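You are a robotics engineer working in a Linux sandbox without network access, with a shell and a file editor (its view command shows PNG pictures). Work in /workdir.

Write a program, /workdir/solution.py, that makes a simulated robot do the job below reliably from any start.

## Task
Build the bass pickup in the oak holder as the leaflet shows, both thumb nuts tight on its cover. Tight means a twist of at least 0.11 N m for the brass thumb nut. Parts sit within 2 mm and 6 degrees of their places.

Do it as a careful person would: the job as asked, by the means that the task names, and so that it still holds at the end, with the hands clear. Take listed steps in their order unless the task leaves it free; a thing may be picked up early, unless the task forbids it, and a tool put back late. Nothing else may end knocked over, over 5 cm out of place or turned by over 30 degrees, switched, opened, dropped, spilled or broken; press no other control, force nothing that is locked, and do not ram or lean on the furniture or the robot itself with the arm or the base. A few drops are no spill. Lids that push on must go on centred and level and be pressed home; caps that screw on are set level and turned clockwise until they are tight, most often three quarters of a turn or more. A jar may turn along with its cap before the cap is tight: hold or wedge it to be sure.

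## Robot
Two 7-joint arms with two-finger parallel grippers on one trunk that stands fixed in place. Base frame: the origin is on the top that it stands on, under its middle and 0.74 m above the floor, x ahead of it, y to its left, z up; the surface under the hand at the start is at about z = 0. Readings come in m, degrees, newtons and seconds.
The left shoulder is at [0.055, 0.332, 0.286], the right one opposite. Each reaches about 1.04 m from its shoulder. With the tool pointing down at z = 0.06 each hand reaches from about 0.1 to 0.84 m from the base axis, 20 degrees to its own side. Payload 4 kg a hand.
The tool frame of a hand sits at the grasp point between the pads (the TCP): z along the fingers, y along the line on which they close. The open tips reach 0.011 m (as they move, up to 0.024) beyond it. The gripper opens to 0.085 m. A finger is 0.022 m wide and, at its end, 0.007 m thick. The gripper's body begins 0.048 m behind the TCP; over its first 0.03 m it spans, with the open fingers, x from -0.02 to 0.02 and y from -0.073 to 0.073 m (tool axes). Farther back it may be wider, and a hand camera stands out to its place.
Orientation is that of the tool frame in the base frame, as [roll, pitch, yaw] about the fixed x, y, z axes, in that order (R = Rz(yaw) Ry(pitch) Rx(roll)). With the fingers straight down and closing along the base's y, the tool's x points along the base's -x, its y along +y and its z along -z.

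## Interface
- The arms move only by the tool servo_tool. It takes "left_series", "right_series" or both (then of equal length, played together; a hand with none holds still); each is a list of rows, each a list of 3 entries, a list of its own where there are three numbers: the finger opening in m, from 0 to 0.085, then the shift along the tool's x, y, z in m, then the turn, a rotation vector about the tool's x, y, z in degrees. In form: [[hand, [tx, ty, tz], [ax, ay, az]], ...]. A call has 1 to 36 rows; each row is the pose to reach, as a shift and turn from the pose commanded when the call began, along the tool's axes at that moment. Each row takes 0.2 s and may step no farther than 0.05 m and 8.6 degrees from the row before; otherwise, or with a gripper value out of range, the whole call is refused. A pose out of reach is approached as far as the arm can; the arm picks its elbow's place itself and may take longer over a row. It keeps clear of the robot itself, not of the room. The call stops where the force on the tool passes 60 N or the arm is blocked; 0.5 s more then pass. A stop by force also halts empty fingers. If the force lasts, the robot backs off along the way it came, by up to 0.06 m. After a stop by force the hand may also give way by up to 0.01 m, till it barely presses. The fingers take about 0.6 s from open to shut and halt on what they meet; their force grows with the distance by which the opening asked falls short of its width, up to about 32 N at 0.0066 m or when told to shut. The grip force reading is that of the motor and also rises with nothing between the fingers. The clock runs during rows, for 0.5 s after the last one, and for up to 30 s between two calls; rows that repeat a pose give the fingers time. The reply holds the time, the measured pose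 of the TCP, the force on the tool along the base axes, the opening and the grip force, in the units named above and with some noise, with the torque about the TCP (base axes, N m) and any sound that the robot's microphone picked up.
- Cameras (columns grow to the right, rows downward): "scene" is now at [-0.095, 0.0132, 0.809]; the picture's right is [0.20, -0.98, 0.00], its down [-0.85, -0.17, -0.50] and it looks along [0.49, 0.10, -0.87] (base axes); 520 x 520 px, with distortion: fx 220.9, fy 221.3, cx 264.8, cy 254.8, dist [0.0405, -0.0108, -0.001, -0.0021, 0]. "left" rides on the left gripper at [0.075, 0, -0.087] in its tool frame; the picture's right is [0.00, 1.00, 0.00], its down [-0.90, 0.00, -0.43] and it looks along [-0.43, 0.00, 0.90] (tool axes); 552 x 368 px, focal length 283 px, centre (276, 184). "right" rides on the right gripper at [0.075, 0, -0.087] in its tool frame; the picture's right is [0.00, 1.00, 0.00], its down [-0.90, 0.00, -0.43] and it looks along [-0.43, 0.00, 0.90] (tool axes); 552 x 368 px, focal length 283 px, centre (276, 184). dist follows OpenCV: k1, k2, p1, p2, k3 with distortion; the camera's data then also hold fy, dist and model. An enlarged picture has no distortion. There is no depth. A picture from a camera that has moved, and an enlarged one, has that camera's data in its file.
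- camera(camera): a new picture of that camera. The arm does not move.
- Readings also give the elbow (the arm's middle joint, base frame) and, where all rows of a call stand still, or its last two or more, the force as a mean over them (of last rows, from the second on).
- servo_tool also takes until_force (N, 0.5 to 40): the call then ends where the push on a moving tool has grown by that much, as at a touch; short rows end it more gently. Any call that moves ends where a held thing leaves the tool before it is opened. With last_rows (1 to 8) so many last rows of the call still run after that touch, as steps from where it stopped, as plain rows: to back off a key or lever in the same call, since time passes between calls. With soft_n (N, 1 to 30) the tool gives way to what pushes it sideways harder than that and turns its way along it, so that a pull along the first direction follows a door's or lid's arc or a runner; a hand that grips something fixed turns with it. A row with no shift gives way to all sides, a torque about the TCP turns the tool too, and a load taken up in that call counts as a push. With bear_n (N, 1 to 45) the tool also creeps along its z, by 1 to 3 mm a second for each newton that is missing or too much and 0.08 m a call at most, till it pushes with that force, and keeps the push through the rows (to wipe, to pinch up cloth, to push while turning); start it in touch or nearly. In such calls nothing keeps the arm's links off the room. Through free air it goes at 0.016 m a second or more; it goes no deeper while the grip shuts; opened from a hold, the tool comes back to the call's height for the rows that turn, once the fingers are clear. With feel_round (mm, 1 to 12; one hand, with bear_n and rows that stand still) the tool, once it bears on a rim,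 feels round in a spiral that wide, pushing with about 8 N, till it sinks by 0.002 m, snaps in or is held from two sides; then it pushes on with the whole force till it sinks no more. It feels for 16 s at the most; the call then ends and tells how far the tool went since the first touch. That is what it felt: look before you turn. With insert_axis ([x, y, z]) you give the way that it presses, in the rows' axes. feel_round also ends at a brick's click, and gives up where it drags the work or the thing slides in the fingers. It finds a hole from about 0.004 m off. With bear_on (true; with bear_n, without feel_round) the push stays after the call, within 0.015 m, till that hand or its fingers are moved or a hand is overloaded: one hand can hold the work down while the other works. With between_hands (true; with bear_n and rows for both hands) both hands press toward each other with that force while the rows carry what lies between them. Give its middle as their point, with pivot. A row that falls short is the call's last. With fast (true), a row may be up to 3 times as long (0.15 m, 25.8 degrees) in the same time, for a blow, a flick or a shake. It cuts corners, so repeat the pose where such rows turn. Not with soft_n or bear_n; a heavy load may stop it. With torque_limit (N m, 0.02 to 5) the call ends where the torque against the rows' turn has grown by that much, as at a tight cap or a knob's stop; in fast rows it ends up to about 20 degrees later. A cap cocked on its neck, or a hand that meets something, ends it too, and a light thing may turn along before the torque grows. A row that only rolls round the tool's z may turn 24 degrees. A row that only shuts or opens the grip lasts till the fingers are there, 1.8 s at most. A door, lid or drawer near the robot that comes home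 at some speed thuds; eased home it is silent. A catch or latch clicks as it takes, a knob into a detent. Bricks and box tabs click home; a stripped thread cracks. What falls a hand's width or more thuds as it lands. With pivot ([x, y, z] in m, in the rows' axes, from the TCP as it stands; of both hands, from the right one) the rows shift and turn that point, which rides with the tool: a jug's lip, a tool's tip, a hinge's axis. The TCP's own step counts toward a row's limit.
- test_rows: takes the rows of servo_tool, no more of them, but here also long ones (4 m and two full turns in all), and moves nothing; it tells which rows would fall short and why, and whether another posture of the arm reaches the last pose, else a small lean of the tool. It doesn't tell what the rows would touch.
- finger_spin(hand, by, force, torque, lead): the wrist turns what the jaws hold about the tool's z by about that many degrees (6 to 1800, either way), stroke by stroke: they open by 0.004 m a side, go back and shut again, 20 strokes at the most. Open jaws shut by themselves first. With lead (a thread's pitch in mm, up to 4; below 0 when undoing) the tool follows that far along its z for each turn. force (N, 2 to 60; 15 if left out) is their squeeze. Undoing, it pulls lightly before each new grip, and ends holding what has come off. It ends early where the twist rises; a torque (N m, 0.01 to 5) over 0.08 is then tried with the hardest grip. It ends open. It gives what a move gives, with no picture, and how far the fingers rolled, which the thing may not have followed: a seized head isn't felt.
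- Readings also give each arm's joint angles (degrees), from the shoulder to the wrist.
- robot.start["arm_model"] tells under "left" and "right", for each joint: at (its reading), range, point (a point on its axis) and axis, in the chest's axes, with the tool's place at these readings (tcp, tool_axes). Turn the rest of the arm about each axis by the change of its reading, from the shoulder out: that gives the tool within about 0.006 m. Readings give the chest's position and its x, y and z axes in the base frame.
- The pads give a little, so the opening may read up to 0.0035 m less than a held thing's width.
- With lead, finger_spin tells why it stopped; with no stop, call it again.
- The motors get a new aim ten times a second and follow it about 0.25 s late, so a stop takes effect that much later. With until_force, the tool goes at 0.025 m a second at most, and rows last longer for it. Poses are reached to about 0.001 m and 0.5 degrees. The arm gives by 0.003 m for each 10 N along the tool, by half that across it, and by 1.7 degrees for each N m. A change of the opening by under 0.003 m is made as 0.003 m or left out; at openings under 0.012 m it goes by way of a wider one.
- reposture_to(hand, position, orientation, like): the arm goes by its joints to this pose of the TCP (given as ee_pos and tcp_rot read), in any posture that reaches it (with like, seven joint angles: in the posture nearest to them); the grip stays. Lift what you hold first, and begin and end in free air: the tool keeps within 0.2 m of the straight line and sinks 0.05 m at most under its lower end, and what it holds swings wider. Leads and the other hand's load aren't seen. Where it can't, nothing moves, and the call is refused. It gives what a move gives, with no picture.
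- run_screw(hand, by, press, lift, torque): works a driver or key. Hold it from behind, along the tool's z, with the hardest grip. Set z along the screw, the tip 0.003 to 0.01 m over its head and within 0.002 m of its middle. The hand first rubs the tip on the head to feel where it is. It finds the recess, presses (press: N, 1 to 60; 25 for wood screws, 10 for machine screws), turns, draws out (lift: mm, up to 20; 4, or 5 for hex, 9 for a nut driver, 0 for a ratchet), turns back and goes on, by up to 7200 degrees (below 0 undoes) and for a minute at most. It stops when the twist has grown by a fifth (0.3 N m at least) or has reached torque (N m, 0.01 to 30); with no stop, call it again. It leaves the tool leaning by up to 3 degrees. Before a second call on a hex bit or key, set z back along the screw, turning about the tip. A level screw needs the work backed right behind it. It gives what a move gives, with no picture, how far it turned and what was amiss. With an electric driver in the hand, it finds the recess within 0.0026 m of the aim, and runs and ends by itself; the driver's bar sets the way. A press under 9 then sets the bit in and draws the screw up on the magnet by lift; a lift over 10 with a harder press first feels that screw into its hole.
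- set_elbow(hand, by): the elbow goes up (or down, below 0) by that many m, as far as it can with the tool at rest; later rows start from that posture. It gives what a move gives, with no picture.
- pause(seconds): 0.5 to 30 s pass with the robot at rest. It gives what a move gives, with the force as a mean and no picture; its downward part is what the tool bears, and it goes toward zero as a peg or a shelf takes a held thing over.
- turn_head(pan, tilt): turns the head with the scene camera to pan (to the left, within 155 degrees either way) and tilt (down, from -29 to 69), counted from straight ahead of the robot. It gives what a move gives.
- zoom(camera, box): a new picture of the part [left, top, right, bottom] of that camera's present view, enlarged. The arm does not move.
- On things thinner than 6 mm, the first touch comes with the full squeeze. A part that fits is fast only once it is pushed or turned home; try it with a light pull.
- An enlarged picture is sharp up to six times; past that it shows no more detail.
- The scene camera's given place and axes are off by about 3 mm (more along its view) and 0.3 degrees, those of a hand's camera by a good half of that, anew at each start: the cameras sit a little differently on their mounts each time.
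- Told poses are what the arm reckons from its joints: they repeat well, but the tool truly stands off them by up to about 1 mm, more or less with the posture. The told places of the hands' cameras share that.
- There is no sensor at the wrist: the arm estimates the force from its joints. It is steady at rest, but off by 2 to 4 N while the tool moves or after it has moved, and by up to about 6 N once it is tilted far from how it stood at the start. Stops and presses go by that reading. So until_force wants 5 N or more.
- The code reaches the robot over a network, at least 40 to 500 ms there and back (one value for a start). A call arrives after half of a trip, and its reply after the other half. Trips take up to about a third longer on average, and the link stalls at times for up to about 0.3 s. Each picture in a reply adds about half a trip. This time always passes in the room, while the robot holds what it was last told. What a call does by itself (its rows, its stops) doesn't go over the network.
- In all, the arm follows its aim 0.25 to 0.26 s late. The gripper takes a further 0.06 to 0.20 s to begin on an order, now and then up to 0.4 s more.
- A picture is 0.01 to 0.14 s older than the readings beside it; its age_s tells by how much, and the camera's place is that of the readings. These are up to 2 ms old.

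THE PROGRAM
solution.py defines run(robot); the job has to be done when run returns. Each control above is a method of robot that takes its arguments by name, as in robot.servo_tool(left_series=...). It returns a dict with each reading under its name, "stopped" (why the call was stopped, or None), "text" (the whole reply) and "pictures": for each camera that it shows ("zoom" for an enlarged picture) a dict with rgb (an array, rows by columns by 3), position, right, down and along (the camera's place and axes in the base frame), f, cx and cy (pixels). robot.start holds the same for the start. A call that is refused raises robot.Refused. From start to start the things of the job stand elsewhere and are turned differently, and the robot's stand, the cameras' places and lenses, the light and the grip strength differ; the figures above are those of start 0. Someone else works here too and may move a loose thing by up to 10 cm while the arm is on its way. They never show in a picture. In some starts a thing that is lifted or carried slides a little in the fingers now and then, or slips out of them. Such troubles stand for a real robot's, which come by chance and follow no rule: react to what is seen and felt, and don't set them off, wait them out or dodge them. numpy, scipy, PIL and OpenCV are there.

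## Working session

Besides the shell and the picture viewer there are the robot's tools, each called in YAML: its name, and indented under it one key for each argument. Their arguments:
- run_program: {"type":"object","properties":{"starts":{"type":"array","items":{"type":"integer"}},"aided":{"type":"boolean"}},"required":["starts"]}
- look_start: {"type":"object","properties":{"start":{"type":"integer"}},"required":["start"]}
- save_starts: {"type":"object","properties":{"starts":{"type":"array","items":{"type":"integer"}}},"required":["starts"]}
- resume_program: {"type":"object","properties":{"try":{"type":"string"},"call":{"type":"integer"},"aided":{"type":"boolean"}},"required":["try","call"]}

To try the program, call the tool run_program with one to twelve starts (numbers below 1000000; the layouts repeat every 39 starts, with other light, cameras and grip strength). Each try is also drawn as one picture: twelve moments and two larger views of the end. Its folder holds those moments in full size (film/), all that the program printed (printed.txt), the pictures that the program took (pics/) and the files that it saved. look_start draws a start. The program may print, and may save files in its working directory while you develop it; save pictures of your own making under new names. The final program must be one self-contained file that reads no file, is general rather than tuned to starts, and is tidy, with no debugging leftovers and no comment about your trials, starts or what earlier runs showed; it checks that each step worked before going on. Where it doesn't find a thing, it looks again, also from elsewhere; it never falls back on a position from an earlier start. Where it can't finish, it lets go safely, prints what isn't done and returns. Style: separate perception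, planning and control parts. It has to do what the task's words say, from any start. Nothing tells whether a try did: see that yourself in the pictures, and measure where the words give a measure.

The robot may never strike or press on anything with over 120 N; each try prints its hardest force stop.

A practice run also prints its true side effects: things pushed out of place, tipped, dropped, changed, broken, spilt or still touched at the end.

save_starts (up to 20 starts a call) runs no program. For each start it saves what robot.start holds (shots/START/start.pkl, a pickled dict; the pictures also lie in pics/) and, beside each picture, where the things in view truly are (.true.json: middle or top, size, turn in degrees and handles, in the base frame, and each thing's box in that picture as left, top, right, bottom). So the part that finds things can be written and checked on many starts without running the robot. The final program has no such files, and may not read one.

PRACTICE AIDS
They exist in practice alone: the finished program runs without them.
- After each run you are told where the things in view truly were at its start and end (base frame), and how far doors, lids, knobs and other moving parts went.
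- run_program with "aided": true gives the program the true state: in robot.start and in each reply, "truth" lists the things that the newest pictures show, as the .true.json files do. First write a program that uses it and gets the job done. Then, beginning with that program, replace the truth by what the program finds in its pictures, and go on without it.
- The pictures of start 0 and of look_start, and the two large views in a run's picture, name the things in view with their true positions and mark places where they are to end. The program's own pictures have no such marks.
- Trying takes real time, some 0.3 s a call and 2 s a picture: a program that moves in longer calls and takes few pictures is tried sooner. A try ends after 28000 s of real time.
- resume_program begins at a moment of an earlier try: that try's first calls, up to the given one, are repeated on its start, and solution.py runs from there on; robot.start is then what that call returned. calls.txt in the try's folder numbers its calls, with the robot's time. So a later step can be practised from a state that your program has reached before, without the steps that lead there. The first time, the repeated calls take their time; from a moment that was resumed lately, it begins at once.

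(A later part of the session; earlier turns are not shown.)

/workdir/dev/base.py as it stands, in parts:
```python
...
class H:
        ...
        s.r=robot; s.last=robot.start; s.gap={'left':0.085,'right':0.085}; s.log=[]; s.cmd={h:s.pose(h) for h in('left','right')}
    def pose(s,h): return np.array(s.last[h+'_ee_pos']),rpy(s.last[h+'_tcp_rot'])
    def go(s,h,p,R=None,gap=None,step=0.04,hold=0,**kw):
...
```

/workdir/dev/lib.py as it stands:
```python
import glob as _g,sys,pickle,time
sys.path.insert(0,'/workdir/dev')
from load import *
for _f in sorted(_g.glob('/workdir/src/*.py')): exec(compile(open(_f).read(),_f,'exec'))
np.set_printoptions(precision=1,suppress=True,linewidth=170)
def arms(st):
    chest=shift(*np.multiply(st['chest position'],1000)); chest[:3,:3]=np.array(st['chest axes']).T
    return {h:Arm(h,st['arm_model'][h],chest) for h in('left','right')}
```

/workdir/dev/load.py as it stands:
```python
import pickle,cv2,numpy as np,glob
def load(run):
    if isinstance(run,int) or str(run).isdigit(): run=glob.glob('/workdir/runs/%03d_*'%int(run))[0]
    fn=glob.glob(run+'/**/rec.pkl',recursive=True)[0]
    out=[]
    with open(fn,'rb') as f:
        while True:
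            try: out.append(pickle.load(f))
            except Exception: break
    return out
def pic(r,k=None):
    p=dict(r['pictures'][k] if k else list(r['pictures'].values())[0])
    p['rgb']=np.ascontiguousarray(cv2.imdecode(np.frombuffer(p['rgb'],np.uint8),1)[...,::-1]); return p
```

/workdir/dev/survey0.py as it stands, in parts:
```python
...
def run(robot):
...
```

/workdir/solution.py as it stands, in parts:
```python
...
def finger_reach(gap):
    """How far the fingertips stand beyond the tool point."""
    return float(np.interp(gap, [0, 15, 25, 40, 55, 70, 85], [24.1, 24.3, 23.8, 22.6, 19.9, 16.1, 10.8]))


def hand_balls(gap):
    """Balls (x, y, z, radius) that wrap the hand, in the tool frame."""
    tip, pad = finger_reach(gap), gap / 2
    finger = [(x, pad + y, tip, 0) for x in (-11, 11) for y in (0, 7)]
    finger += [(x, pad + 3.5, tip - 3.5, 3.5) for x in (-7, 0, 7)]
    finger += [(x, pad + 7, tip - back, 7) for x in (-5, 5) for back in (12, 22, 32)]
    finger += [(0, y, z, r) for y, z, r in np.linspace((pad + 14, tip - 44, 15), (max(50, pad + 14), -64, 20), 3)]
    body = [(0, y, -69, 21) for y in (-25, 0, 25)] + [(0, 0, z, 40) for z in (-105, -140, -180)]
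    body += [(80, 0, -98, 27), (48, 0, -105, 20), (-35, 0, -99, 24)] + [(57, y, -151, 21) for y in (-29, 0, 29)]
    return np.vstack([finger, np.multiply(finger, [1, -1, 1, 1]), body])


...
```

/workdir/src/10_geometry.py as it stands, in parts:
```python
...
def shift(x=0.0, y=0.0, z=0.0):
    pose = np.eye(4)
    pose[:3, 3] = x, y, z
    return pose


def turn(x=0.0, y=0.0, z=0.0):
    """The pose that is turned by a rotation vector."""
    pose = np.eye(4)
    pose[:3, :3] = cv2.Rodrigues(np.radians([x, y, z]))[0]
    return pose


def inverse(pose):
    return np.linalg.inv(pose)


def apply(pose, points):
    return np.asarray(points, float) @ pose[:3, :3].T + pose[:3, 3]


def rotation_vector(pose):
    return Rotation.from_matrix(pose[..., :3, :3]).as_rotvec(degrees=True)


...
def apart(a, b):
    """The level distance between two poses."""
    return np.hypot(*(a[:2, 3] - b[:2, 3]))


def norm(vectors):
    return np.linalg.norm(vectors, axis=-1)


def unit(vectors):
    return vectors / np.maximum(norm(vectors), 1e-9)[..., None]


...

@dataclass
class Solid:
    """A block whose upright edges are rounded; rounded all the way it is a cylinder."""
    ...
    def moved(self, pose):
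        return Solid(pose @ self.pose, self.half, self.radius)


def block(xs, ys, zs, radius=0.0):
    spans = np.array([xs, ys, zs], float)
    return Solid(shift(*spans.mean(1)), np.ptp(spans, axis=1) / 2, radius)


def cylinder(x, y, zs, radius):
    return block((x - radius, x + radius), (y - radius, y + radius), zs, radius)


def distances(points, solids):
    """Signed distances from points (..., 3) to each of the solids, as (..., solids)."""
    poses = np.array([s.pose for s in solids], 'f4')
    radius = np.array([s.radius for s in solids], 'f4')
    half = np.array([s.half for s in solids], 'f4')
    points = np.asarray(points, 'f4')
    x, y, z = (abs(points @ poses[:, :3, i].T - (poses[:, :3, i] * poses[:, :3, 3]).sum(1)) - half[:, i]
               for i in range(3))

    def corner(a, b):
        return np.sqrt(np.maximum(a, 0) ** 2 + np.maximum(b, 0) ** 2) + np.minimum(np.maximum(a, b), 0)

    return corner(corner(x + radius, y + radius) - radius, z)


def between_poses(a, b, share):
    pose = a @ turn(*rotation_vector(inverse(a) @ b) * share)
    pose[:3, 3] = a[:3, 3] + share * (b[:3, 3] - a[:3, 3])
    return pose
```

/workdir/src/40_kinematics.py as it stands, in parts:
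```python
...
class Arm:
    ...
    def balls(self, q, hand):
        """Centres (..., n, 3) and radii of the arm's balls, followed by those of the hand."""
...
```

```bash
cd /workdir && cat > src/20_drawings.py <<'E'
# ======================================================================================
# Drawings: the hand, the parts and the bench
# ======================================================================================

WIDE_OPEN = 85.0
CAMERA_MOUNT = shift(75, 0, -87) @ turn(y=-25.5) @ turn(z=90)


def finger_reach(gap):
    """How far the fingertips stand beyond the tool point."""
    return float(np.interp(gap, [0, 15, 25, 40, 55, 70, 85], [24.1, 24.3, 23.8, 22.6, 19.9, 16.1, 10.8]))


def finger_pads(gap):
    tip = finger_reach(gap)
    return [block((-11, 11), (side * gap / 2, side * (gap / 2 + 7)), (tip - 37.5, tip)) for side in (-1, 1)]


def hand_balls(gap):
    """Balls (x, y, z, radius) that wrap the hand, in the tool frame."""
    tip, pad = finger_reach(gap), gap / 2
    finger = [(x, pad + y, tip, 0) for x in (-11, 11) for y in (0, 7)]
    finger += [(x, pad + 3.5, tip - 3.5, 3.5) for x in (-7, 0, 7)]
    finger += [(x, pad + 7, tip - back, 7) for x in (-5, 5) for back in (12, 22, 32)]
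    finger += [(0, y, z, r) for y, z, r in np.linspace((pad + 14, tip - 44, 15), (max(50, pad + 14), -64, 20), 3)]
    body = [(0, y, -69, 21) for y in (-25, 0, 25)] + [(0, 0, z, 40) for z in (-105, -140, -180)]
    body += [(80, 0, -98, 27), (48, 0, -105, 20), (-35, 0, -99, 24)] + [(57, y, -151, 21) for y in (-29, 0, 29)]
    return np.vstack([finger, np.multiply(finger, [1, -1, 1, 1]), body])


class Shape:
    """A rigid body made of solids and holes; x runs along it and z up from its underside."""

    def __init__(self, name, solids, holes=()):
        self.name, self.solids, self.holes = name, list(solids), list(holes)
        corners = np.vstack([solid.corners() for solid in self.solids])
        self.length, self.width, self.height = np.ptp(corners, axis=0)
        self.round = abs(self.length - self.width) < 0.1
        rims = np.vstack([solid.rims() for solid in self.solids])
        self.rims = np.vstack([rims[self.creased(rims)]] + [hole.rims() for hole in self.holes])

    def creased(self, edges):
        """Which edges are neither buried nor flush with a face."""
        first = unit(np.cross(edges[:, 1], [0.02, 0.01, 1]))
        angles = np.radians(np.arange(22.5, 360, 45))[:, None, None]
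        ring = edges[:, 0] + 0.4 * (np.cos(angles) * first + np.sin(angles) * np.cross(edges[:, 1], first))
        return (distances(ring, self.solids).min(-1) < 0).sum(0) % 4 > 0

    def edges(self, eye):
        """Points and directions (n, 2, 3) of the rims, and of the outlines as seen from the eye."""
        return np.vstack([self.rims] + [solid.uprights(eye) for solid in self.solids])


@dataclass(eq=False)
class Thing:
    shape: Shape
    pose: np.ndarray
    support: float = 1.0  # the share of its edges that was found in the picture

    @property
    def solids(self):
        return [solid.moved(self.pose) for solid in self.shape.solids]

    @property
    def middle(self):
        return apply(self.pose, [0, 0, self.shape.height / 2])


def joined(things, frame):
    """One thing, with the given frame, made of several."""
    moves = [(thing.shape, inverse(frame) @ thing.pose) for thing in things]
    solids = [solid.moved(move) for shape, move in moves for solid in shape.solids]
    holes = [hole.moved(move) for shape, move in moves for hole in shape.holes]
    return Thing(Shape('assembly', solids, holes), frame)


SIDES = (-1, 1)
ROW, PIN, STUD = 12.0, 46.0, 64.0  # places of the coils' rows, their pins and the studs, from the middle
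POLE_PLACES = (-36.0, -18.0, 0.0, 18.0, 36.0)

HOLDER = Shape('holder', [slab(179, 75, (0, 16))]
               + [block((end * 74.6, end * 89.5), (-37.5, 37.5), (16, 20.7)) for end in SIDES]
               + [block((end * 52.8, end * 74.6), (side * 26.9, side * 37.5), (16, 20.7))
                  for end in SIDES for side in SIDES])
PLATE = Shape('base plate', [slab(148.3, 52.6, (0, 4)), slab(84, 7.8, (4, 7))]
              + [block((-42, 42), (side * 20.1, side * 22.5), (4, 7)) for side in SIDES]
              + [cylinder(end * PIN, side * ROW, (4, 23), 1.8) for end in SIDES for side in SIDES]
              + [cylinder(end * STUD, 0, (4, 37), 2) for end in SIDES])
MAGNET = Shape('magnet', [slab(86.5, 15, (0, 7))])
COIL = Shape('coil', [slab(102, 23, (0, 1.6), 6), slab(99, 20, (1.6, 12.4), 6), slab(102, 23, (12.4, 14), 6)],
             [cylinder(x, 0, (0, 14), 5) for x in POLE_PLACES] + [cylinder(end * PIN, 0, (0, 14), 2.2) for end in SIDES])
POLE = Shape('pole', [cylinder(0, 0, (0.85, 18.15), 4.75), cylinder(0, 0, (0, 19), 3.9)])
COVER = Shape('cover', [slab(108, 52.3, (0, 23.5), 3), slab(146, 18, (0, 23.5), 9)],
              [cylinder(x, side * ROW, (0, 23.5), 5.35) for x in POLE_PLACES for side in SIDES]
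              + [cylinder(end * STUD, 0, (0, 23.5), 2.25) for end in SIDES])
NUT = Shape('thumb nut', [cylinder(0, 0, (0, 12), 7.7)], [cylinder(0, 0, (0, 12), 2.27)])
KIT = {PLATE: 1, COVER: 1, COIL: 2, MAGNET: 2, NUT: 2, POLE: 10}

POLE_BLOCK = Shape('pole block', [slab(152, 68, (0, 11))],
                   [cylinder(30 * k, side * 17, (0, 11), 5) for k in range(-2, 3) for side in SIDES])
LEAFLET = Shape('leaflet', [slab(420, 327, (-3, 0)).moved(turn(x=-54) @ shift(y=-163.5))])


E
python3 - <<'E'
s=open('/workdir/src/10_geometry.py').read()
s=s.replace('''        return Solid(pose @ self.pose, self.half, self.radius)
''','''        return Solid(pose @ self.pose, self.half, self.radius)

    def corners(self):
        return apply(self.pose, self.half * list(itertools.product((-1, 1), repeat=3)))

    def bends(self):
        """The centres of the four rounded corners, as complex numbers."""
        x, y = self.half[:2] - self.radius
        return np.array([x + 1j * y, -x + 1j * y, -x - 1j * y, x - 1j * y])

    def placed(self, spots, heights, ways):
        """Edge samples (n, 2, 3), each a point and a direction, for every spot at every height."""
        edges = np.zeros((len(heights), len(spots), 2, 3))
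        edges[:, :, 0, 0], edges[:, :, 0, 1], edges[:, :, 0, 2] = spots.real, spots.imag, np.c_[heights]
        edges[:, :, 1] = ways
        edges = edges.reshape(-1, 2, 3) @ self.pose[:3, :3].T
        edges[:, 0] += self.pose[:3, 3]
        return edges

    def rims(self):
        """Samples of the outlines of the top and of the underside."""
        spots, ways, bends = [], [], self.bends()
        for k, (a, b) in enumerate(zip(bends, np.roll(bends, -1))):
            arc = 1j ** (k + middles(round(np.sqrt(3 * self.radius))))
            side = middles(round(abs(b - a) / 3))
            spots += [a + self.radius * arc, a + (b - a) * side + self.radius * 1j ** (k + 1)]
            ways += [1j * arc, np.full(len(side), 1j ** (k + 2))]
        ways = np.concatenate(ways)
        return self.placed(np.concatenate(spots), self.half[2] * np.array([-1, 1]), np.c_[ways.real, ways.imag, 0 * ways.real])

    def uprights(self, eye):
        """Samples of the upright edges, or of the outlines of the rounded corners as seen from the eye."""
        spots = self.bends()
        if self.radius:
            toward = complex(*((eye - self.pose[:3, 3]) @ self.pose[:3, :2])) - spots
            outward = np.outer((-1j, 1j), toward / abs(toward))
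            spots = (spots + self.radius * outward)[np.angle(outward) // (np.pi / 2) % 4 == np.arange(4)]
        return self.placed(spots, self.half[2] * (2 * middles(int(self.half[2] / 1.2)) - 1), (0, 0, 1))
''')
s=s.replace('''@dataclass
class Solid:''','''def middles(count):
    """The middles of so many equal parts of the span from 0 to 1."""
    return (np.arange(count) + 0.5) / max(count, 1)


def grid(xs=(0,), ys=(0,), zs=(0,)):
    return np.stack(np.meshgrid(xs, ys, zs, indexing='ij'), -1).reshape(-1, 3).astype(float)


def about(reach, step):
    """Values from -reach to reach, with zero among them."""
    return step * np.arange(-(reach // step), reach // step + 1)


@dataclass
class Solid:''')
s=s.replace('''    return Solid(shift(*spans.mean(1)), np.ptp(spans, axis=1) / 2, radius)
''','''    return Solid(shift(*spans.mean(1)), np.ptp(spans, axis=1) / 2, radius)


def slab(length, width, zs, radius=0.0):
    return block((-length / 2, length / 2), (-width / 2, width / 2), zs, radius)
''')
s=s.replace('''def inverse(pose):''','''def twisted(twist):
    """The pose for three shifts and three turns."""
    return shift(*twist[:3]) @ turn(*twist[3:])


def inverse(pose):''')
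open('/workdir/src/10_geometry.py','w').write(s)
E
cat > src/30_perception.py <<'E'
# ======================================================================================
# Perception: pictures, and the fitting of drawings to their edges
# ======================================================================================


def camera_pose(picture):
    pose = shift(*np.multiply(picture['position'], 1000))
    pose[:3, :3] = Rotation.from_matrix(np.transpose([picture[axis] for axis in ('right', 'down', 'along')])).as_matrix()
    return pose


def sample(image, uv):
    """The image at pixel places (rows, columns, 2); zero outside it."""
    return cv2.remap(image, (uv - 0.5).astype('f4'), None, cv2.INTER_LINEAR)


class View:
    """A picture without distortion, its camera, its edges and the mask of what may be used of it."""

    def __init__(self, picture, pose):
        self.pose, self.eye = pose, pose[:3, 3]
        self.focal, self.centre = picture['f'], np.array([picture['cx'], picture['cy']])
        self.rgb = picture['rgb']
        smooth = cv2.GaussianBlur(np.sqrt(self.rgb.astype('f4') + 4), (0, 0), 1.0)
        dx, dy = cv2.Sobel(smooth, -1, 1, 0), cv2.Sobel(smooth, -1, 0, 1)
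        # Edges as vectors at twice their angle, so that it does not matter which side is the darker one.
        self.tensor = cv2.GaussianBlur(np.dstack([(dx * dx - dy * dy).sum(2), 2 * (dx * dy).sum(2)]), (0, 0), 0.7)
        self.grain = 6 * np.percentile(norm(self.tensor), 40)
        self.field = self.tensor / (norm(self.tensor) + self.grain)[..., None]
        self.usable = np.pad(np.ones(np.subtract(self.rgb.shape[:2], 6), 'u1'), 3)

    def project(self, points):
        local = (points - self.eye) @ self.pose[:3, :3]
        return self.centre + self.focal * local[..., :2] / np.maximum(local[..., 2:], 1)

    def rays(self, uv):
        return unit(np.insert((uv - self.centre) / self.focal, 2, 1, axis=-1) @ self.pose[:3, :3].T)

    def on_level(self, uv, z):
        """Where the rays through these pixels reach a height."""
        rays = self.rays(uv)
        return self.eye + rays * (z - self.eye[2]) / np.minimum(rays[..., 2:], -0.05)

    def scale(self, point):
        """Pixels to the millimetre near a point."""
        return self.focal / max((point - self.eye) @ self.pose[:3, 2], 30)

    def shows(self, points):
        return sample(self.usable, self.project(points)[None])[0] > 0 if len(points) else np.zeros(0, bool)

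    def mask_balls(self, centres, radii):
        rows, columns = self.usable.shape
        rays = self.rays(np.stack(np.meshgrid(np.arange(2, columns, 4), np.arange(2, rows, 4)), -1))
        tangents = ((centres - self.eye) ** 2).sum(1) - radii ** 2
        outside = tangents > 400
        free = (rays @ (centres[outside] - self.eye).T < np.sqrt(tangents[outside])).all(-1)
        self.usable &= cv2.resize(free.astype('u1'), (columns, rows))

    def mask_solids(self, solids):
        for solid in solids:
            outline = cv2.convexHull(self.project(solid.corners()).clip(-2e4, 2e4).astype('i4'))
            cv2.fillConvexPoly(self.usable, outline, 0)
            cv2.polylines(self.usable, [outline], True, 0, 5)

    def mask_edges(self, thing):
        """Leaves out the edges that this thing accounts for."""
        edges = self.edges(thing.shape, thing.pose)
        ends = self.project(apply(thing.pose, edges[:, :1] + np.array([[-1.7], [1.7]]) * edges[:, 1:]))
        cv2.polylines(self.usable, ends.clip(-2e4, 2e4).astype('i4'), False, 0, int(3 + self.scale(thing.middle)))

    def edges(self, shape, pose, blockers=()):
        """The edge samples of a shape, in its own frame, that neither it nor the blockers hide."""
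        back = inverse(pose)
        eye = apply(back, self.eye)
        edges = shape.edges(eye)
        path = edges[:, 0] + np.geomspace(0.8, 80, 12)[:, None, None] * unit(eye - edges[:, 0])
        return edges[distances(path, shape.solids + [solid.moved(back) for solid in blockers]).min((0, 2)) > -0.15]

    def trace(self, pose, edges):
        """Pixels of edge samples, their normals in the picture, and these at twice the angle."""
        uv = self.project(apply(pose, edges[:, 0]))
        x, y = unit(self.project(apply(pose, edges[:, 0] + 0.1 * edges[:, 1])) - uv).T
        return uv, np.c_[y, -x], np.c_[y * y - x * x, -2 * x * y]

    def crossings(self, uv, normals, doubled, reach):
        """Offsets and strengths of the picture's edges that run alongside the samples."""
        steps = about(reach + 1.5, 0.75)
        tensor = sample(self.tensor, uv[:, None] + steps[:, None] * normals[:, None])
        along = np.maximum((tensor * doubled[:, None]).sum(-1), 0)
        before, at, after = (np.sqrt(along[:, k:len(steps) - 2 + k]) for k in range(3))
        offsets = steps[1:-1] + 0.375 * (before - after) / np.minimum(before - 2 * at + after, -1e-6)
        peak = (at > before) & (at >= after)
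        return np.where(peak, offsets, 0), peak * (along / (norm(tensor) + self.grain))[:, 1:-1]


def scan(view, shape, poses, shifts, step, blockers=()):
    """Tries each pose at each shift; yields the scores and poses of the separate best places, best first."""
    blur = max(0.7, 0.45 * step * view.scale(poses[0][:3, 3]))
    field = cv2.GaussianBlur(view.field * view.usable[..., None], (0, 0), blur) * np.hypot(blur, 1.5) / 1.5
    scores = np.zeros((len(poses), len(shifts)))
    for score, pose in zip(scores, poses):
        edges = view.edges(shape, pose, blockers)
        edges = edges[(middles(min(len(edges), 90)) * len(edges)).astype(int)]
        if len(edges):
            doubled = view.trace(pose, edges)[2]
            places = view.project(apply(pose, edges[:, 0]) + shifts[:, None])
            score[:] = np.einsum('ijk,jk->i', sample(field, places), doubled) / len(edges)
    best, which = scores.max(0), scores.argmax(0)
    while best.max() > -1:
        at = best.argmax()
        yield best[at], shift(*shifts[at]) @ poses[which[at]]
        best[norm(shifts - shifts[at]) < shape.width / 2] = -1


def fit(view, shape, pose, spread, reach, blockers=()):
    """The thing moved onto the picture's edges that lie within reach. The spread tells how far it may be
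    off, as shifts along and turns about its own axes; its support is zero if too little of it shows."""
    scale = view.scale(pose[:3, 3])
    fine, noise = max(0.7, 0.2 * scale), max(1.0, 0.3 * scale)
    prior = np.diag(1 / np.maximum(spread, 1e-3) ** 2)
    twist, unhidden = np.zeros(6), view.edges(shape, pose, blockers)
    for wide in np.geomspace(max(reach * scale, 3 * fine), 3 * fine, 3):
        now = pose @ twisted(twist)
        edges = unhidden[view.shows(apply(now, unhidden[:, 0]))]
        if len(edges) < 12:
            return Thing(shape, pose, 0.0)
        uv, normals, doubled = view.trace(now, edges)
        offsets, strengths = view.crossings(uv, normals, doubled, wide)
        slopes = np.transpose([((view.project(apply(pose @ twisted(twist + nudge), edges[:, 0])) - uv) * normals).sum(1)
                               for nudge in 0.1 * np.eye(6)]) / 0.1
        step = np.zeros(6)
        for width in np.geomspace(wide / 2, max(wide / 5, fine), 5):
            match = strengths * np.exp(-0.5 * ((offsets - (slopes @ step)[:, None]) / width) ** 2)
            weights = match / (match.sum(1, keepdims=True) + 0.3) / noise ** 2
            step = np.linalg.solve(slopes.T * weights.sum(1) @ slopes + prior,
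                                   slopes.T @ (weights * offsets).sum(1) - prior @ twist)
        twist += step
    return Thing(shape, pose @ twisted(twist), match.max(1).sum() / max(len(edges), 0.6 * len(unhidden)))


E
cat >> dev/lib.py <<'E'
def tp(r,h):
    T=shift(*np.multiply(r[h+'_ee_pos'],1000));T[:3,:3]=Rotation.from_euler('xyz',r[h+'_tcp_rot'],degrees=True).as_matrix();return T
def draw(view,things,blockers=(),gain=.75,k=1,mask=True):
    im=np.clip((view.rgb/255.)**gain*255,0,255).astype('u1').copy()
    if mask: im[view.usable==0]=(im[view.usable==0]*[.75,.75,1]).astype('u1')
    im=cv2.resize(im,None,fx=k,fy=k,interpolation=cv2.INTER_CUBIC)
    for t in things:
        e=view.edges(t.shape,t.pose,blockers)
        for u in view.project(apply(t.pose,e[:,0]))*k:
            if abs(u).max()<5000: cv2.circle(im,tuple(((u-.5)*16).astype(int).tolist()),12,(0,255,0),-1,cv2.LINE_AA,4)
        u=view.project(t.middle)*k
        if abs(u).max()<5000: cv2.putText(im,'%s %.2f'%(t.shape.name[-5:],t.support),(int(u[0])+8,int(u[1])-8),0,.4,(255,255,0),1)
    return im
def sheet(fn,ims,cols):
    ims=list(ims);h=max(i.shape[0] for i in ims);w=max(i.shape[1] for i in ims)
    ims=[np.pad(i,((0,h-i.shape[0]),(0,w-i.shape[1]),(0,0))) for i in ims]
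    while len(ims)%cols: ims.append(ims[0]*0)
    cv2.imwrite(fn,np.vstack([np.hstack(ims[i:i+cols]) for i in range(0,len(ims),cols)])[...,::-1])
def tw(P): return np.r_[P[:3,3],rotation_vector(P)]
E
cat > /tmp/a.py <<'E'
exec(open('/workdir/dev/lib.py').read())
L=load(6);key=None;V={}
for n,name,kw,r,t in L:
    if name=='note:view': key=tuple(kw['c'][:2]);print(n,kw)
    if name=='zoom' and key: p=pic(r);V.setdefault(key,[]).append((n,p))
print({k:[n for n,p in v] for k,v in V.items()})
E
python3 /tmp/a.py | cut -c1-300
```

```text
42 {'c': [0.33, 0.08, 0.02]}
44 {'c': [0.33, 0.08, 0.02]}
46 {'c': [0.33, 0.08, 0.02]}
48 {'c': [0.33, 0.08, 0.02]}
50 {'c': [0.33, 0.08, 0.02]}
52 {'c': [0.435, 0.107, 0.01]}
56 {'c': [0.435, 0.107, 0.01]}
60 {'c': [0.435, 0.107, 0.01]}
64 {'c': [0.435, 0.107, 0.01]}
68 {'c': [0.435, 0.107, 0.01]}
72 {'c': [0.402, -0.153, 0.02]}
74 {'c': [0.402, -0.153, 0.02]}
76 {'c': [0.402, -0.153, 0.02]}
78 {'c': [0.402, -0.153, 0.02]}
80 {'c': [0.243, -0.182, 0.006]}
82 {'c': [0.243, -0.182, 0.006]}
84 {'c': [0.243, -0.182, 0.006]}
86 {'c': [0.215, 0.025, 0.003]}
88 {'c': [0.215, 0.025, 0.003]}
90 {'c': [0.215, 0.025, 0.003]}
92 {'c': [0.224, 0.171, 0.01]}
94 {'c': [0.224, 0.171, 0.01]}
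96 {'c': [0.224, 0.171, 0.01]}
98 {'c': [0.259, 0.29, 0.01]}
100 {'c': [0.259, 0.29, 0.01]}
103 {'c': [0.139, 0.186, 0.007]}
105 {'c': [0.139, 0.186, 0.007]}
107 {'c': [0.139, 0.186, 0.007]}
109 {'c': [0.139, 0.186, 0.007]}
{(0.33, 0.08): [43, 45, 47, 49, 51], (0.435, 0.107): [53, 54, 55, 57, 58, 59, 61, 62, 63, 65, 66, 67, 69, 70, 71], (0.402, -0.153): [73, 75, 77, 79], (0.243, -0.182): [81, 83, 85], (0.215, 0.025): [87, 89, 91], (0.224, 0.171): [93, 95, 97], (0.259, 0.29): [99, 101], (0.139, 0.186): [104, 106, 108, 1
```

```bash
cd /workdir && cat > src/31_finding.py <<'E'
# ======================================================================================
# Perception: finding things on the bench
# ======================================================================================

FLAT = np.array([5, 5, 0, 0, 0, 5])  # the spread of a thing that lies flat
SURE = 0.55  # the support from which a thing counts as found


def find_large(view, shape, spots):
    """The things of this shape that lie flat at any of the spots, which are 4 mm apart."""
    busy = cv2.GaussianBlur((norm(view.field) > 0.6) * view.usable.astype('f4'), (0, 0), 6 * view.scale(spots.mean(0)))
    spots = spots[sample(busy, view.project(spots + [0, 0, 7])[:, None])[:, 0] > 0.04]
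    if not len(spots):
        return
    poses = [shift(*spots.mean(0)) @ turn(z=angle) for angle in range(0, 180, 6)]
    for score, pose in itertools.islice(scan(view, shape, poses, spots - spots.mean(0), 4), 4):
        if score < 0.1:
            return
        thing = settle(view, Thing(shape, pose), 3)
        LOG.append((shape.name, score, thing))
        if thing.support > SURE:
            view.mask_edges(thing)
            yield thing


def settle(view, thing, reach, turning=3, blockers=()):
    """Measures a thing whose place is known within reach, taking it to lie as it is."""
    step = max(0.8, reach / 8)
    upright = thing.pose[2, 2] > 0.9
    angles = [0] if thing.shape.round and upright else about(turning, np.degrees(3 * step / max(thing.shape.length, 20)))
    middle = shift(*thing.middle)
    poses = [middle @ turn(z=angle) @ inverse(middle) @ thing.pose for angle in angles]
    _, pose = next(scan(view, thing.shape, poses, grid(about(reach, step), about(reach, step)), step, blockers))
    up = abs(pose[2, :3]) > 0.9
    return fit(view, thing.shape, pose, np.r_[5 * ~up, 5 * up], 1.5 * step, blockers)


def find_small(view, on_bench):
    """Poles and nuts, standing or lying: they are sought wherever edges of several directions meet."""
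    rows, columns = view.usable.shape
    size = 4 * view.scale(view.on_level(np.array([columns / 2, rows / 2]), 10))
    field = view.field * view.usable[..., None]
    mixed = cv2.GaussianBlur(norm(field) ** 2, (0, 0), size) - norm(cv2.GaussianBlur(field * norm(field)[..., None], (0, 0), size))
    peaks = np.argwhere((mixed == ndimage.maximum_filter(mixed, int(3 * size))) & (mixed > 0.06))
    peaks = peaks[np.argsort(-mixed[tuple(peaks.T)])]
    seeds = view.on_level(peaks[:, ::-1] + 0.5, 10)
    found = []
    for seed in seeds[on_bench(seeds)][:25]:
        if any(norm(seed - thing.middle) < 9 for thing in found):
            continue
        tries = []
        for shape in (NUT, POLE):
            spot = shift(*seed[:2])
            lying = shift(z=shape.width / 2) @ turn(x=90) @ shift(z=-shape.height / 2)
            tries += [settle(view, Thing(shape, spot), 10), settle(view, Thing(shape, spot @ lying), 8, 90)]
        best = max(tries, key=lambda thing: thing.support)
        LOG.append(('small', [t.support for t in tries], best))
        if best.support > SURE:
            view.mask_edges(best)
            found.append(best)
    return found


LOG = []
E
cat > dev/t_survey.py <<'E'
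exec(open('/workdir/dev/lib.py').read())
import sys,glob
NAMES={'pickup base plate':PLATE,'bar magnet':MAGNET,'wound coil':COIL,'steel pole':POLE,'pickup cover':COVER,'brass thumb nut':NUT}
def truth(L):
    T={}
    for n,name,kw,rep,t in L:
        for th in rep.get('truth',[]) or []:
            if th['name'] in NAMES: T[(th['name'],tuple(np.round(th['centre'],3)))]=th
    out=[]
    for th in T.values():
        c=np.array(th['centre'])*1000
        if not any(s is NAMES[th['name']] and norm(c-d)<4 for s,d,_ in out): out.append((NAMES[th['name']],c,th))
    return out
def one(run,show):
    L=load(run);A=arms(L[0][3]);P=[]
    for n,name,kw,r,t in L:
        if 'left_ee_pos' in r:
            for h in A: A[h].q=np.array(r[h+'_joint angles'])
        if name=='note:holder':H=kw
        if name=='zoom':P.append(pic(r))
    def mk(p):
        v=View(p,camera_pose(p))
        for a in A.values(): v.mask_balls(*a.balls(a.q,hand_balls(85)))
        return v
    t0=time.time();V=[mk(p) for p in P]
    h=max((settle(v,Thing(HOLDER,shift(H['x'],H['y'])@turn(z=90)),20) for v in V),key=lambda t:t.support)
    pb=max((settle(v,Thing(POLE_BLOCK,shift(h.pose[0,3]-75,h.pose[1,3]+215)@turn(z=90)),10) for v in V),key=lambda t:t.support)
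    hx,hy=h.pose[:2,3]
    leaf=Thing(LEAFLET,shift(hx+187,hy)@turn(z=90))
    def on(p): return (p[:,0]>0)&(p[:,0]<hx+330)&(p[:,1]<hy+358)&(p[:,1]>hy-375)&(np.hypot(p[:,0],p[:,1])>65)
    G=grid(np.arange(0,700,4),np.arange(-400,1000,4));G=G[on(G)]
    found=[];ims=[];LOG.clear()
    for v in V:
        v.mask_solids(leaf.solids+[block((-50,70),(-30,30),(0,400))]);v.mask_edges(h);v.mask_edges(pb);f=[]
        S=G[v.shows(G)]
        for s in (PLATE,COVER,COIL,MAGNET): f+=list(find_large(v,s,S))
        f+=find_small(v,on);found+=f;ims.append(draw(v,f+[h,pb]))
    T=truth(L);off=np.median([t.middle-c for t in found for s,c,_ in T if s is t.shape and norm(t.middle-c)<25],0)
    def true(t): return any(s is t.shape and norm(t.middle-off-c)<7 for s,c,_ in T)
    print(run[5:],'t %.1f'%(time.time()-t0),'holder %.2f block %.2f'%(h.support,pb.support),'off',off)
    print('  best:',' '.join('%s%.2f'%(s.name[:2],max([t.support for t in found if t.shape is s and norm(t.middle-off-c)<7]+[0])) for s,c,_ in sorted(T,key=lambda a:a[0].name)))
    print('  false:',[(t.shape.name[-4:],round(float(t.support),2),(t.middle-[hx,hy,0]).round().tolist()) for n,sc,t in LOG if not true(t) and t.support>0.47])
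    if show: sheet('pics/s0.png',[ims[i] for i in(5,4,3,2,1,0)],2)
for r in (sorted(glob.glob('runs/01[12]_*')) if len(sys.argv)<2 else [glob.glob('runs/01[12]_start'+a)[0] for a in sys.argv[1:]]): one(r,len(sys.argv)>1)
E
python3 dev/t_survey.py 0
```

```text
011_start0 t 24.5 holder 0.78 block 0.62 off [-5.2 -0.1 -0. ]
  best: ba0.55 co0.57 co0.58 co0.82 ma0.00 ma0.89 po0.00 po0.00 po0.00 po0.00 po0.00 po0.00 po0.00 po0.00 po0.00 po0.00
  false: [(' nut', 0.73, [-91.0, -261.0, 6.0]), (' nut', 0.52, [16.0, -187.0, 8.0]), (' nut', 0.61, [0.0, -106.0, 8.0]), (' nut', 0.7, [-187.0, 222.0, 6.0]), (' nut', 0.48, [-97.0, 66.0, 8.0]), (' nut', 0.48, [-97.0, 66.0, 8.0]), (' nut', 0.53, [-311.0, 231.0, 8.0]), (' nut', 0.7, [-304.0, 316.0, 8.0]), (' nut', 0.47, [-301.0, 339.0, 8.0]), (' nut', 0.75, [-91.0, -261.0, 6.0]), (' nut', 0.56, [0.0, -106.0, 8.0]), (' nut', 0.59, [91.0, -26.0, 8.0]), (' nut', 0.62, [-26.0, -70.0, 8.0]), (' nut', 0.7, [-187.0, 222.0, 6.0]), (' nut', 0.55, [138.0, 85.0, 8.0]), (' nut', 0.51, [93.0, -22.0, 8.0]), (' nut', 0.48, [78.0, -5.0, 8.0]), (' nut', 0.61, [88.0, -38.0, 8.0]), (' nut', 0.5, [81.0, -35.0, 8.0]), (' nut', 0.47, [-25.0, -70.0, 8.0]), (' nut', 0.58, [-22.0, -70.0, 8.0])]
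```

View /workdir/pics/s0.png

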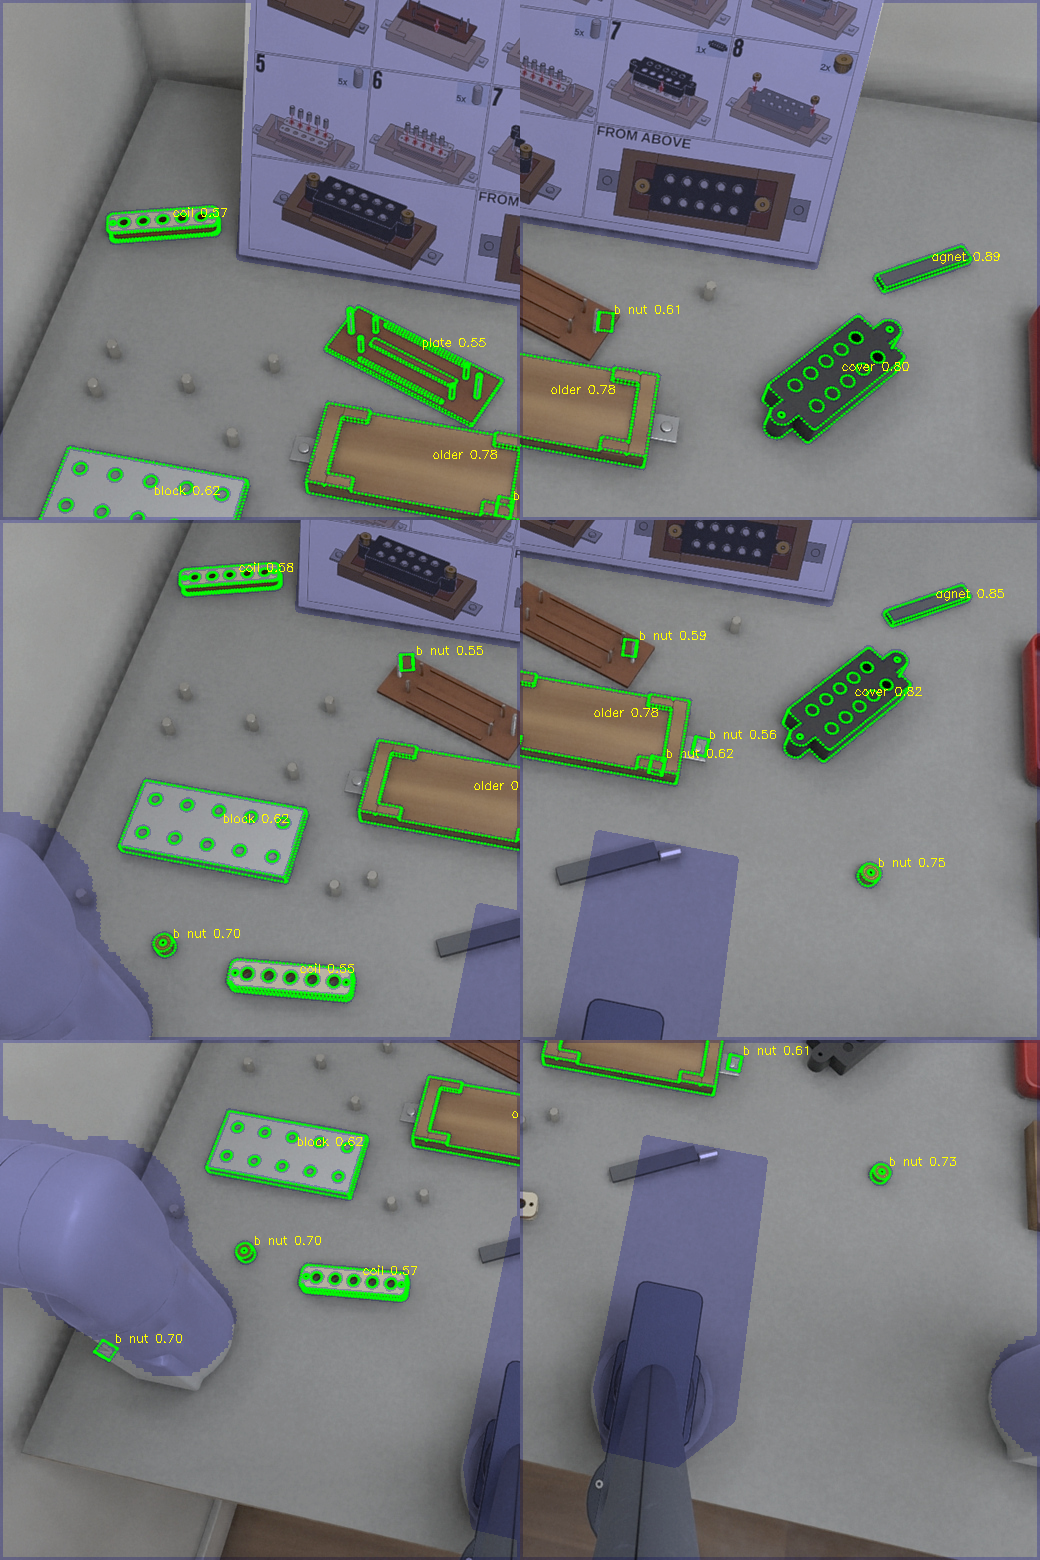

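```bash
cd /workdir && cat > /tmp/a.py <<'E'
exec(open('/workdir/dev/t_survey.py').read().split('def one')[0])
rows=[]
for s in (0,2,5,16,3,9,13):
    L=load(glob.glob('runs/01[12]_start%d'%s)[0]);P=[pic(r) for n,name,kw,r,t in L if name=='zoom'];V=[View(p,camera_pose(p)) for p in P];ims=[];fs=[]
    for sh,c,th in [t for t in truth(L) if t[0] is POLE][:10]:
        v=max(V,key=lambda v:v.scale(c)*v.shows(c+grid((-25,25),(-25,25))).all());u=v.project(c).astype(int).clip(28,490)
        sl=np.s_[u[1]-26:u[1]+26,u[0]-26:u[0]+26]
        ims.append(cv2.resize(np.clip(v.rgb[sl]*1.5,0,255).astype('u1'),None,fx=3,fy=3,interpolation=cv2.INTER_CUBIC))
        fs.append(cv2.resize((norm(v.field[sl])*255).astype('u1')[...,None].repeat(3,2),None,fx=3,fy=3))
    rows+=ims+[ims[0]*0]*(10-len(ims))
    if s in(0,5,3): rows+=fs+[ims[0]*0]*(10-len(ims))
sheet('pics/s0.png',rows,10)
E
python3 /tmp/a.py
```

```text
(no output)
```

View /workdir/pics/s0.png

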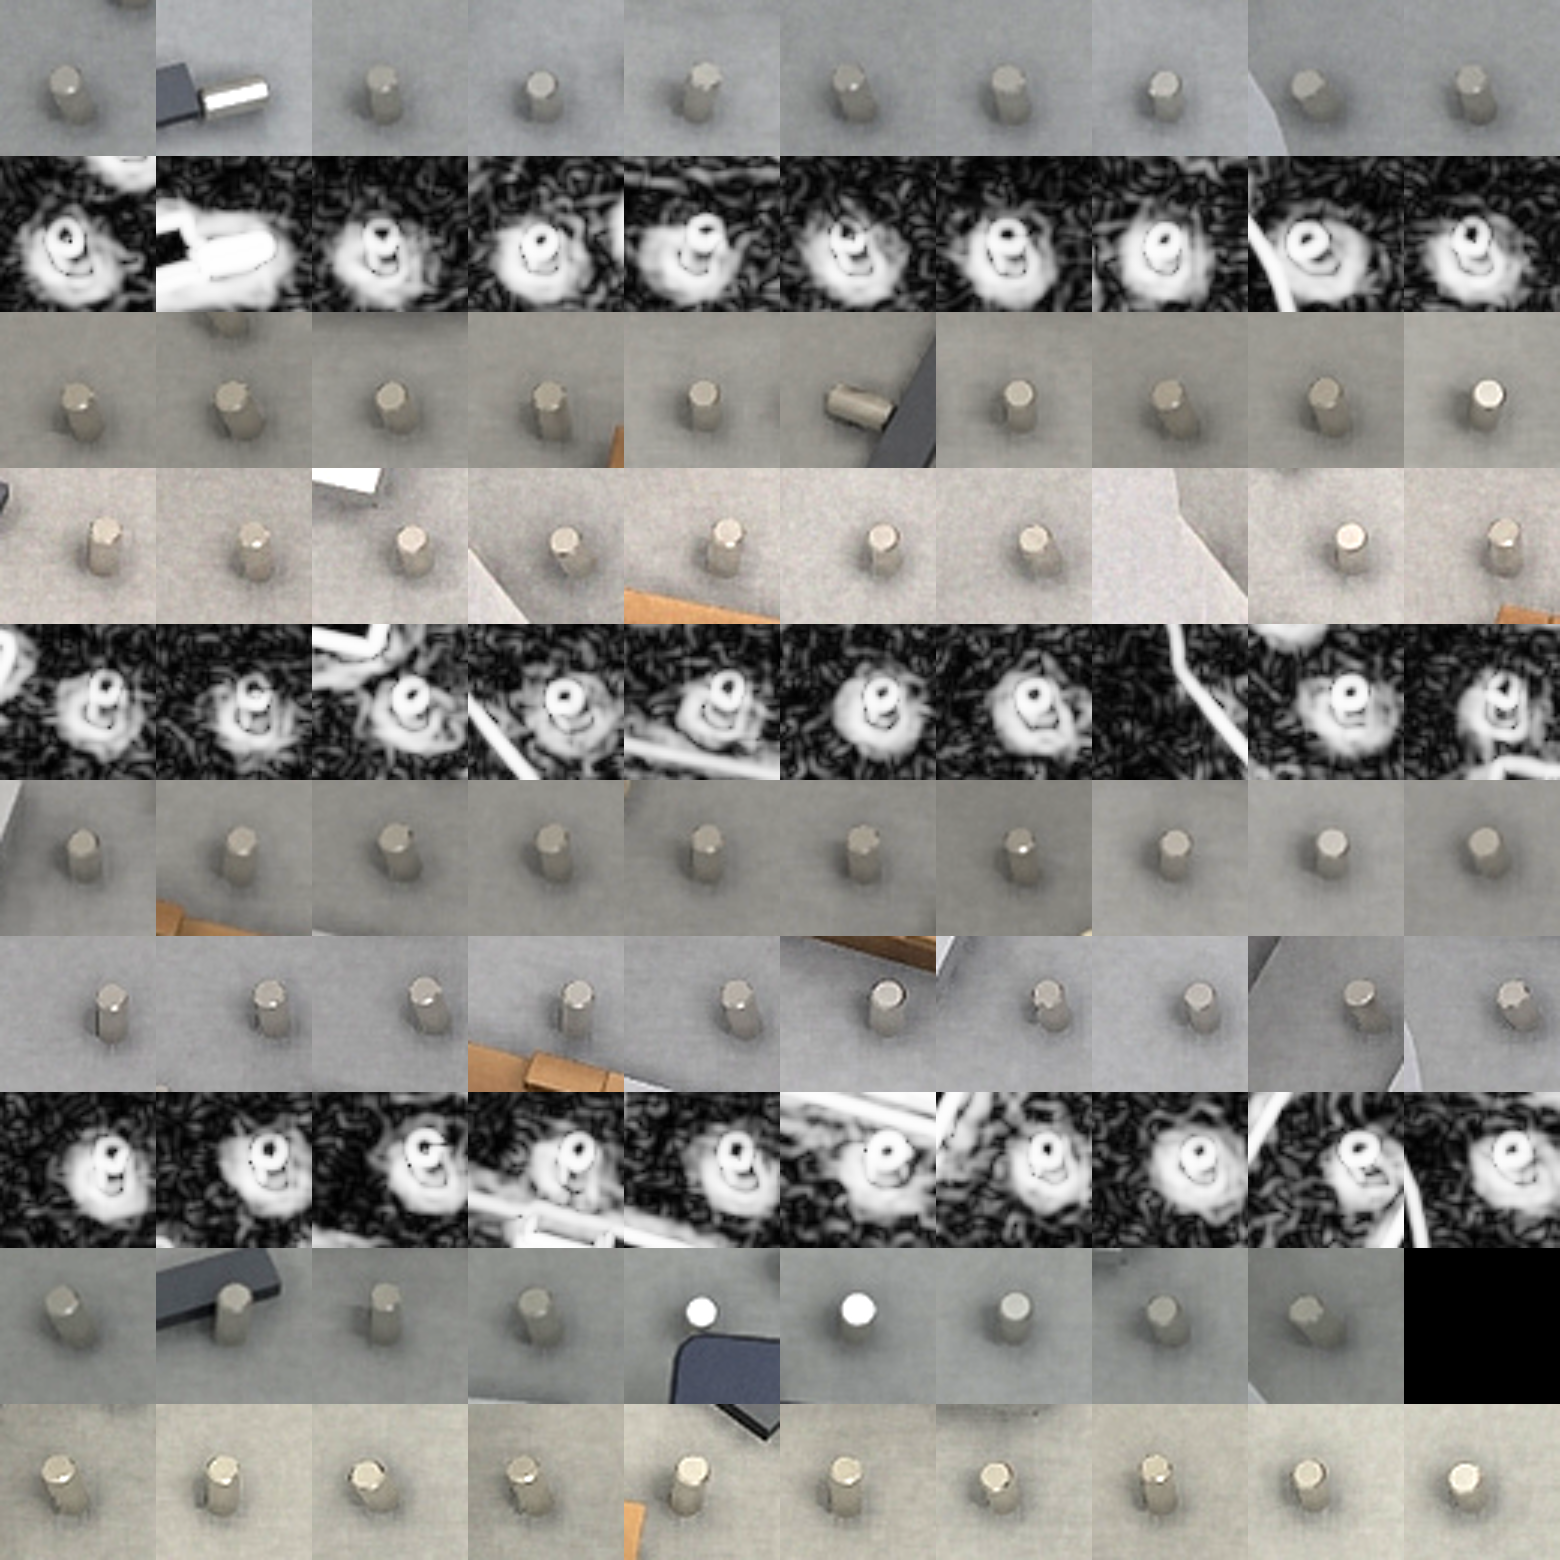

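```bash
cd /workdir && cat > /tmp/a.py <<'E'
exec(open('/workdir/dev/t_survey.py').read().split('def one')[0])
def ch(rgb):
    l=np.log(cv2.GaussianBlur(rgb.astype('f4'),(0,0),1.0)+10);c=l[...,0]-l[...,2];return np.clip(100+(c-np.median(c))*1000,0,255).astype('u1')[...,None].repeat(3,2)
rows=[]
for s in (0,5,16,9):
    L=load(glob.glob('runs/01[12]_start%d'%s)[0]);P=[pic(r) for n,name,kw,r,t in L if name=='zoom']
    rows.append(ch(P[2]['rgb'])[:368])
L=load(6);I={n:pic(r)['rgb'] for n,name,kw,r,t in L if name=='zoom'}
for n in (87,93,95,97): rows+=[I[n],ch(I[n])]
L=load(7);I={n:pic(r)['rgb'] for n,name,kw,r,t in L if name=='camera'}
k=sorted(I);rows+=[I[k[26]],ch(I[k[26]]),ch(I[k[29]])]
sheet('pics/s0.png',rows,3)
E
python3 /tmp/a.py
```

```text
(no output)
```

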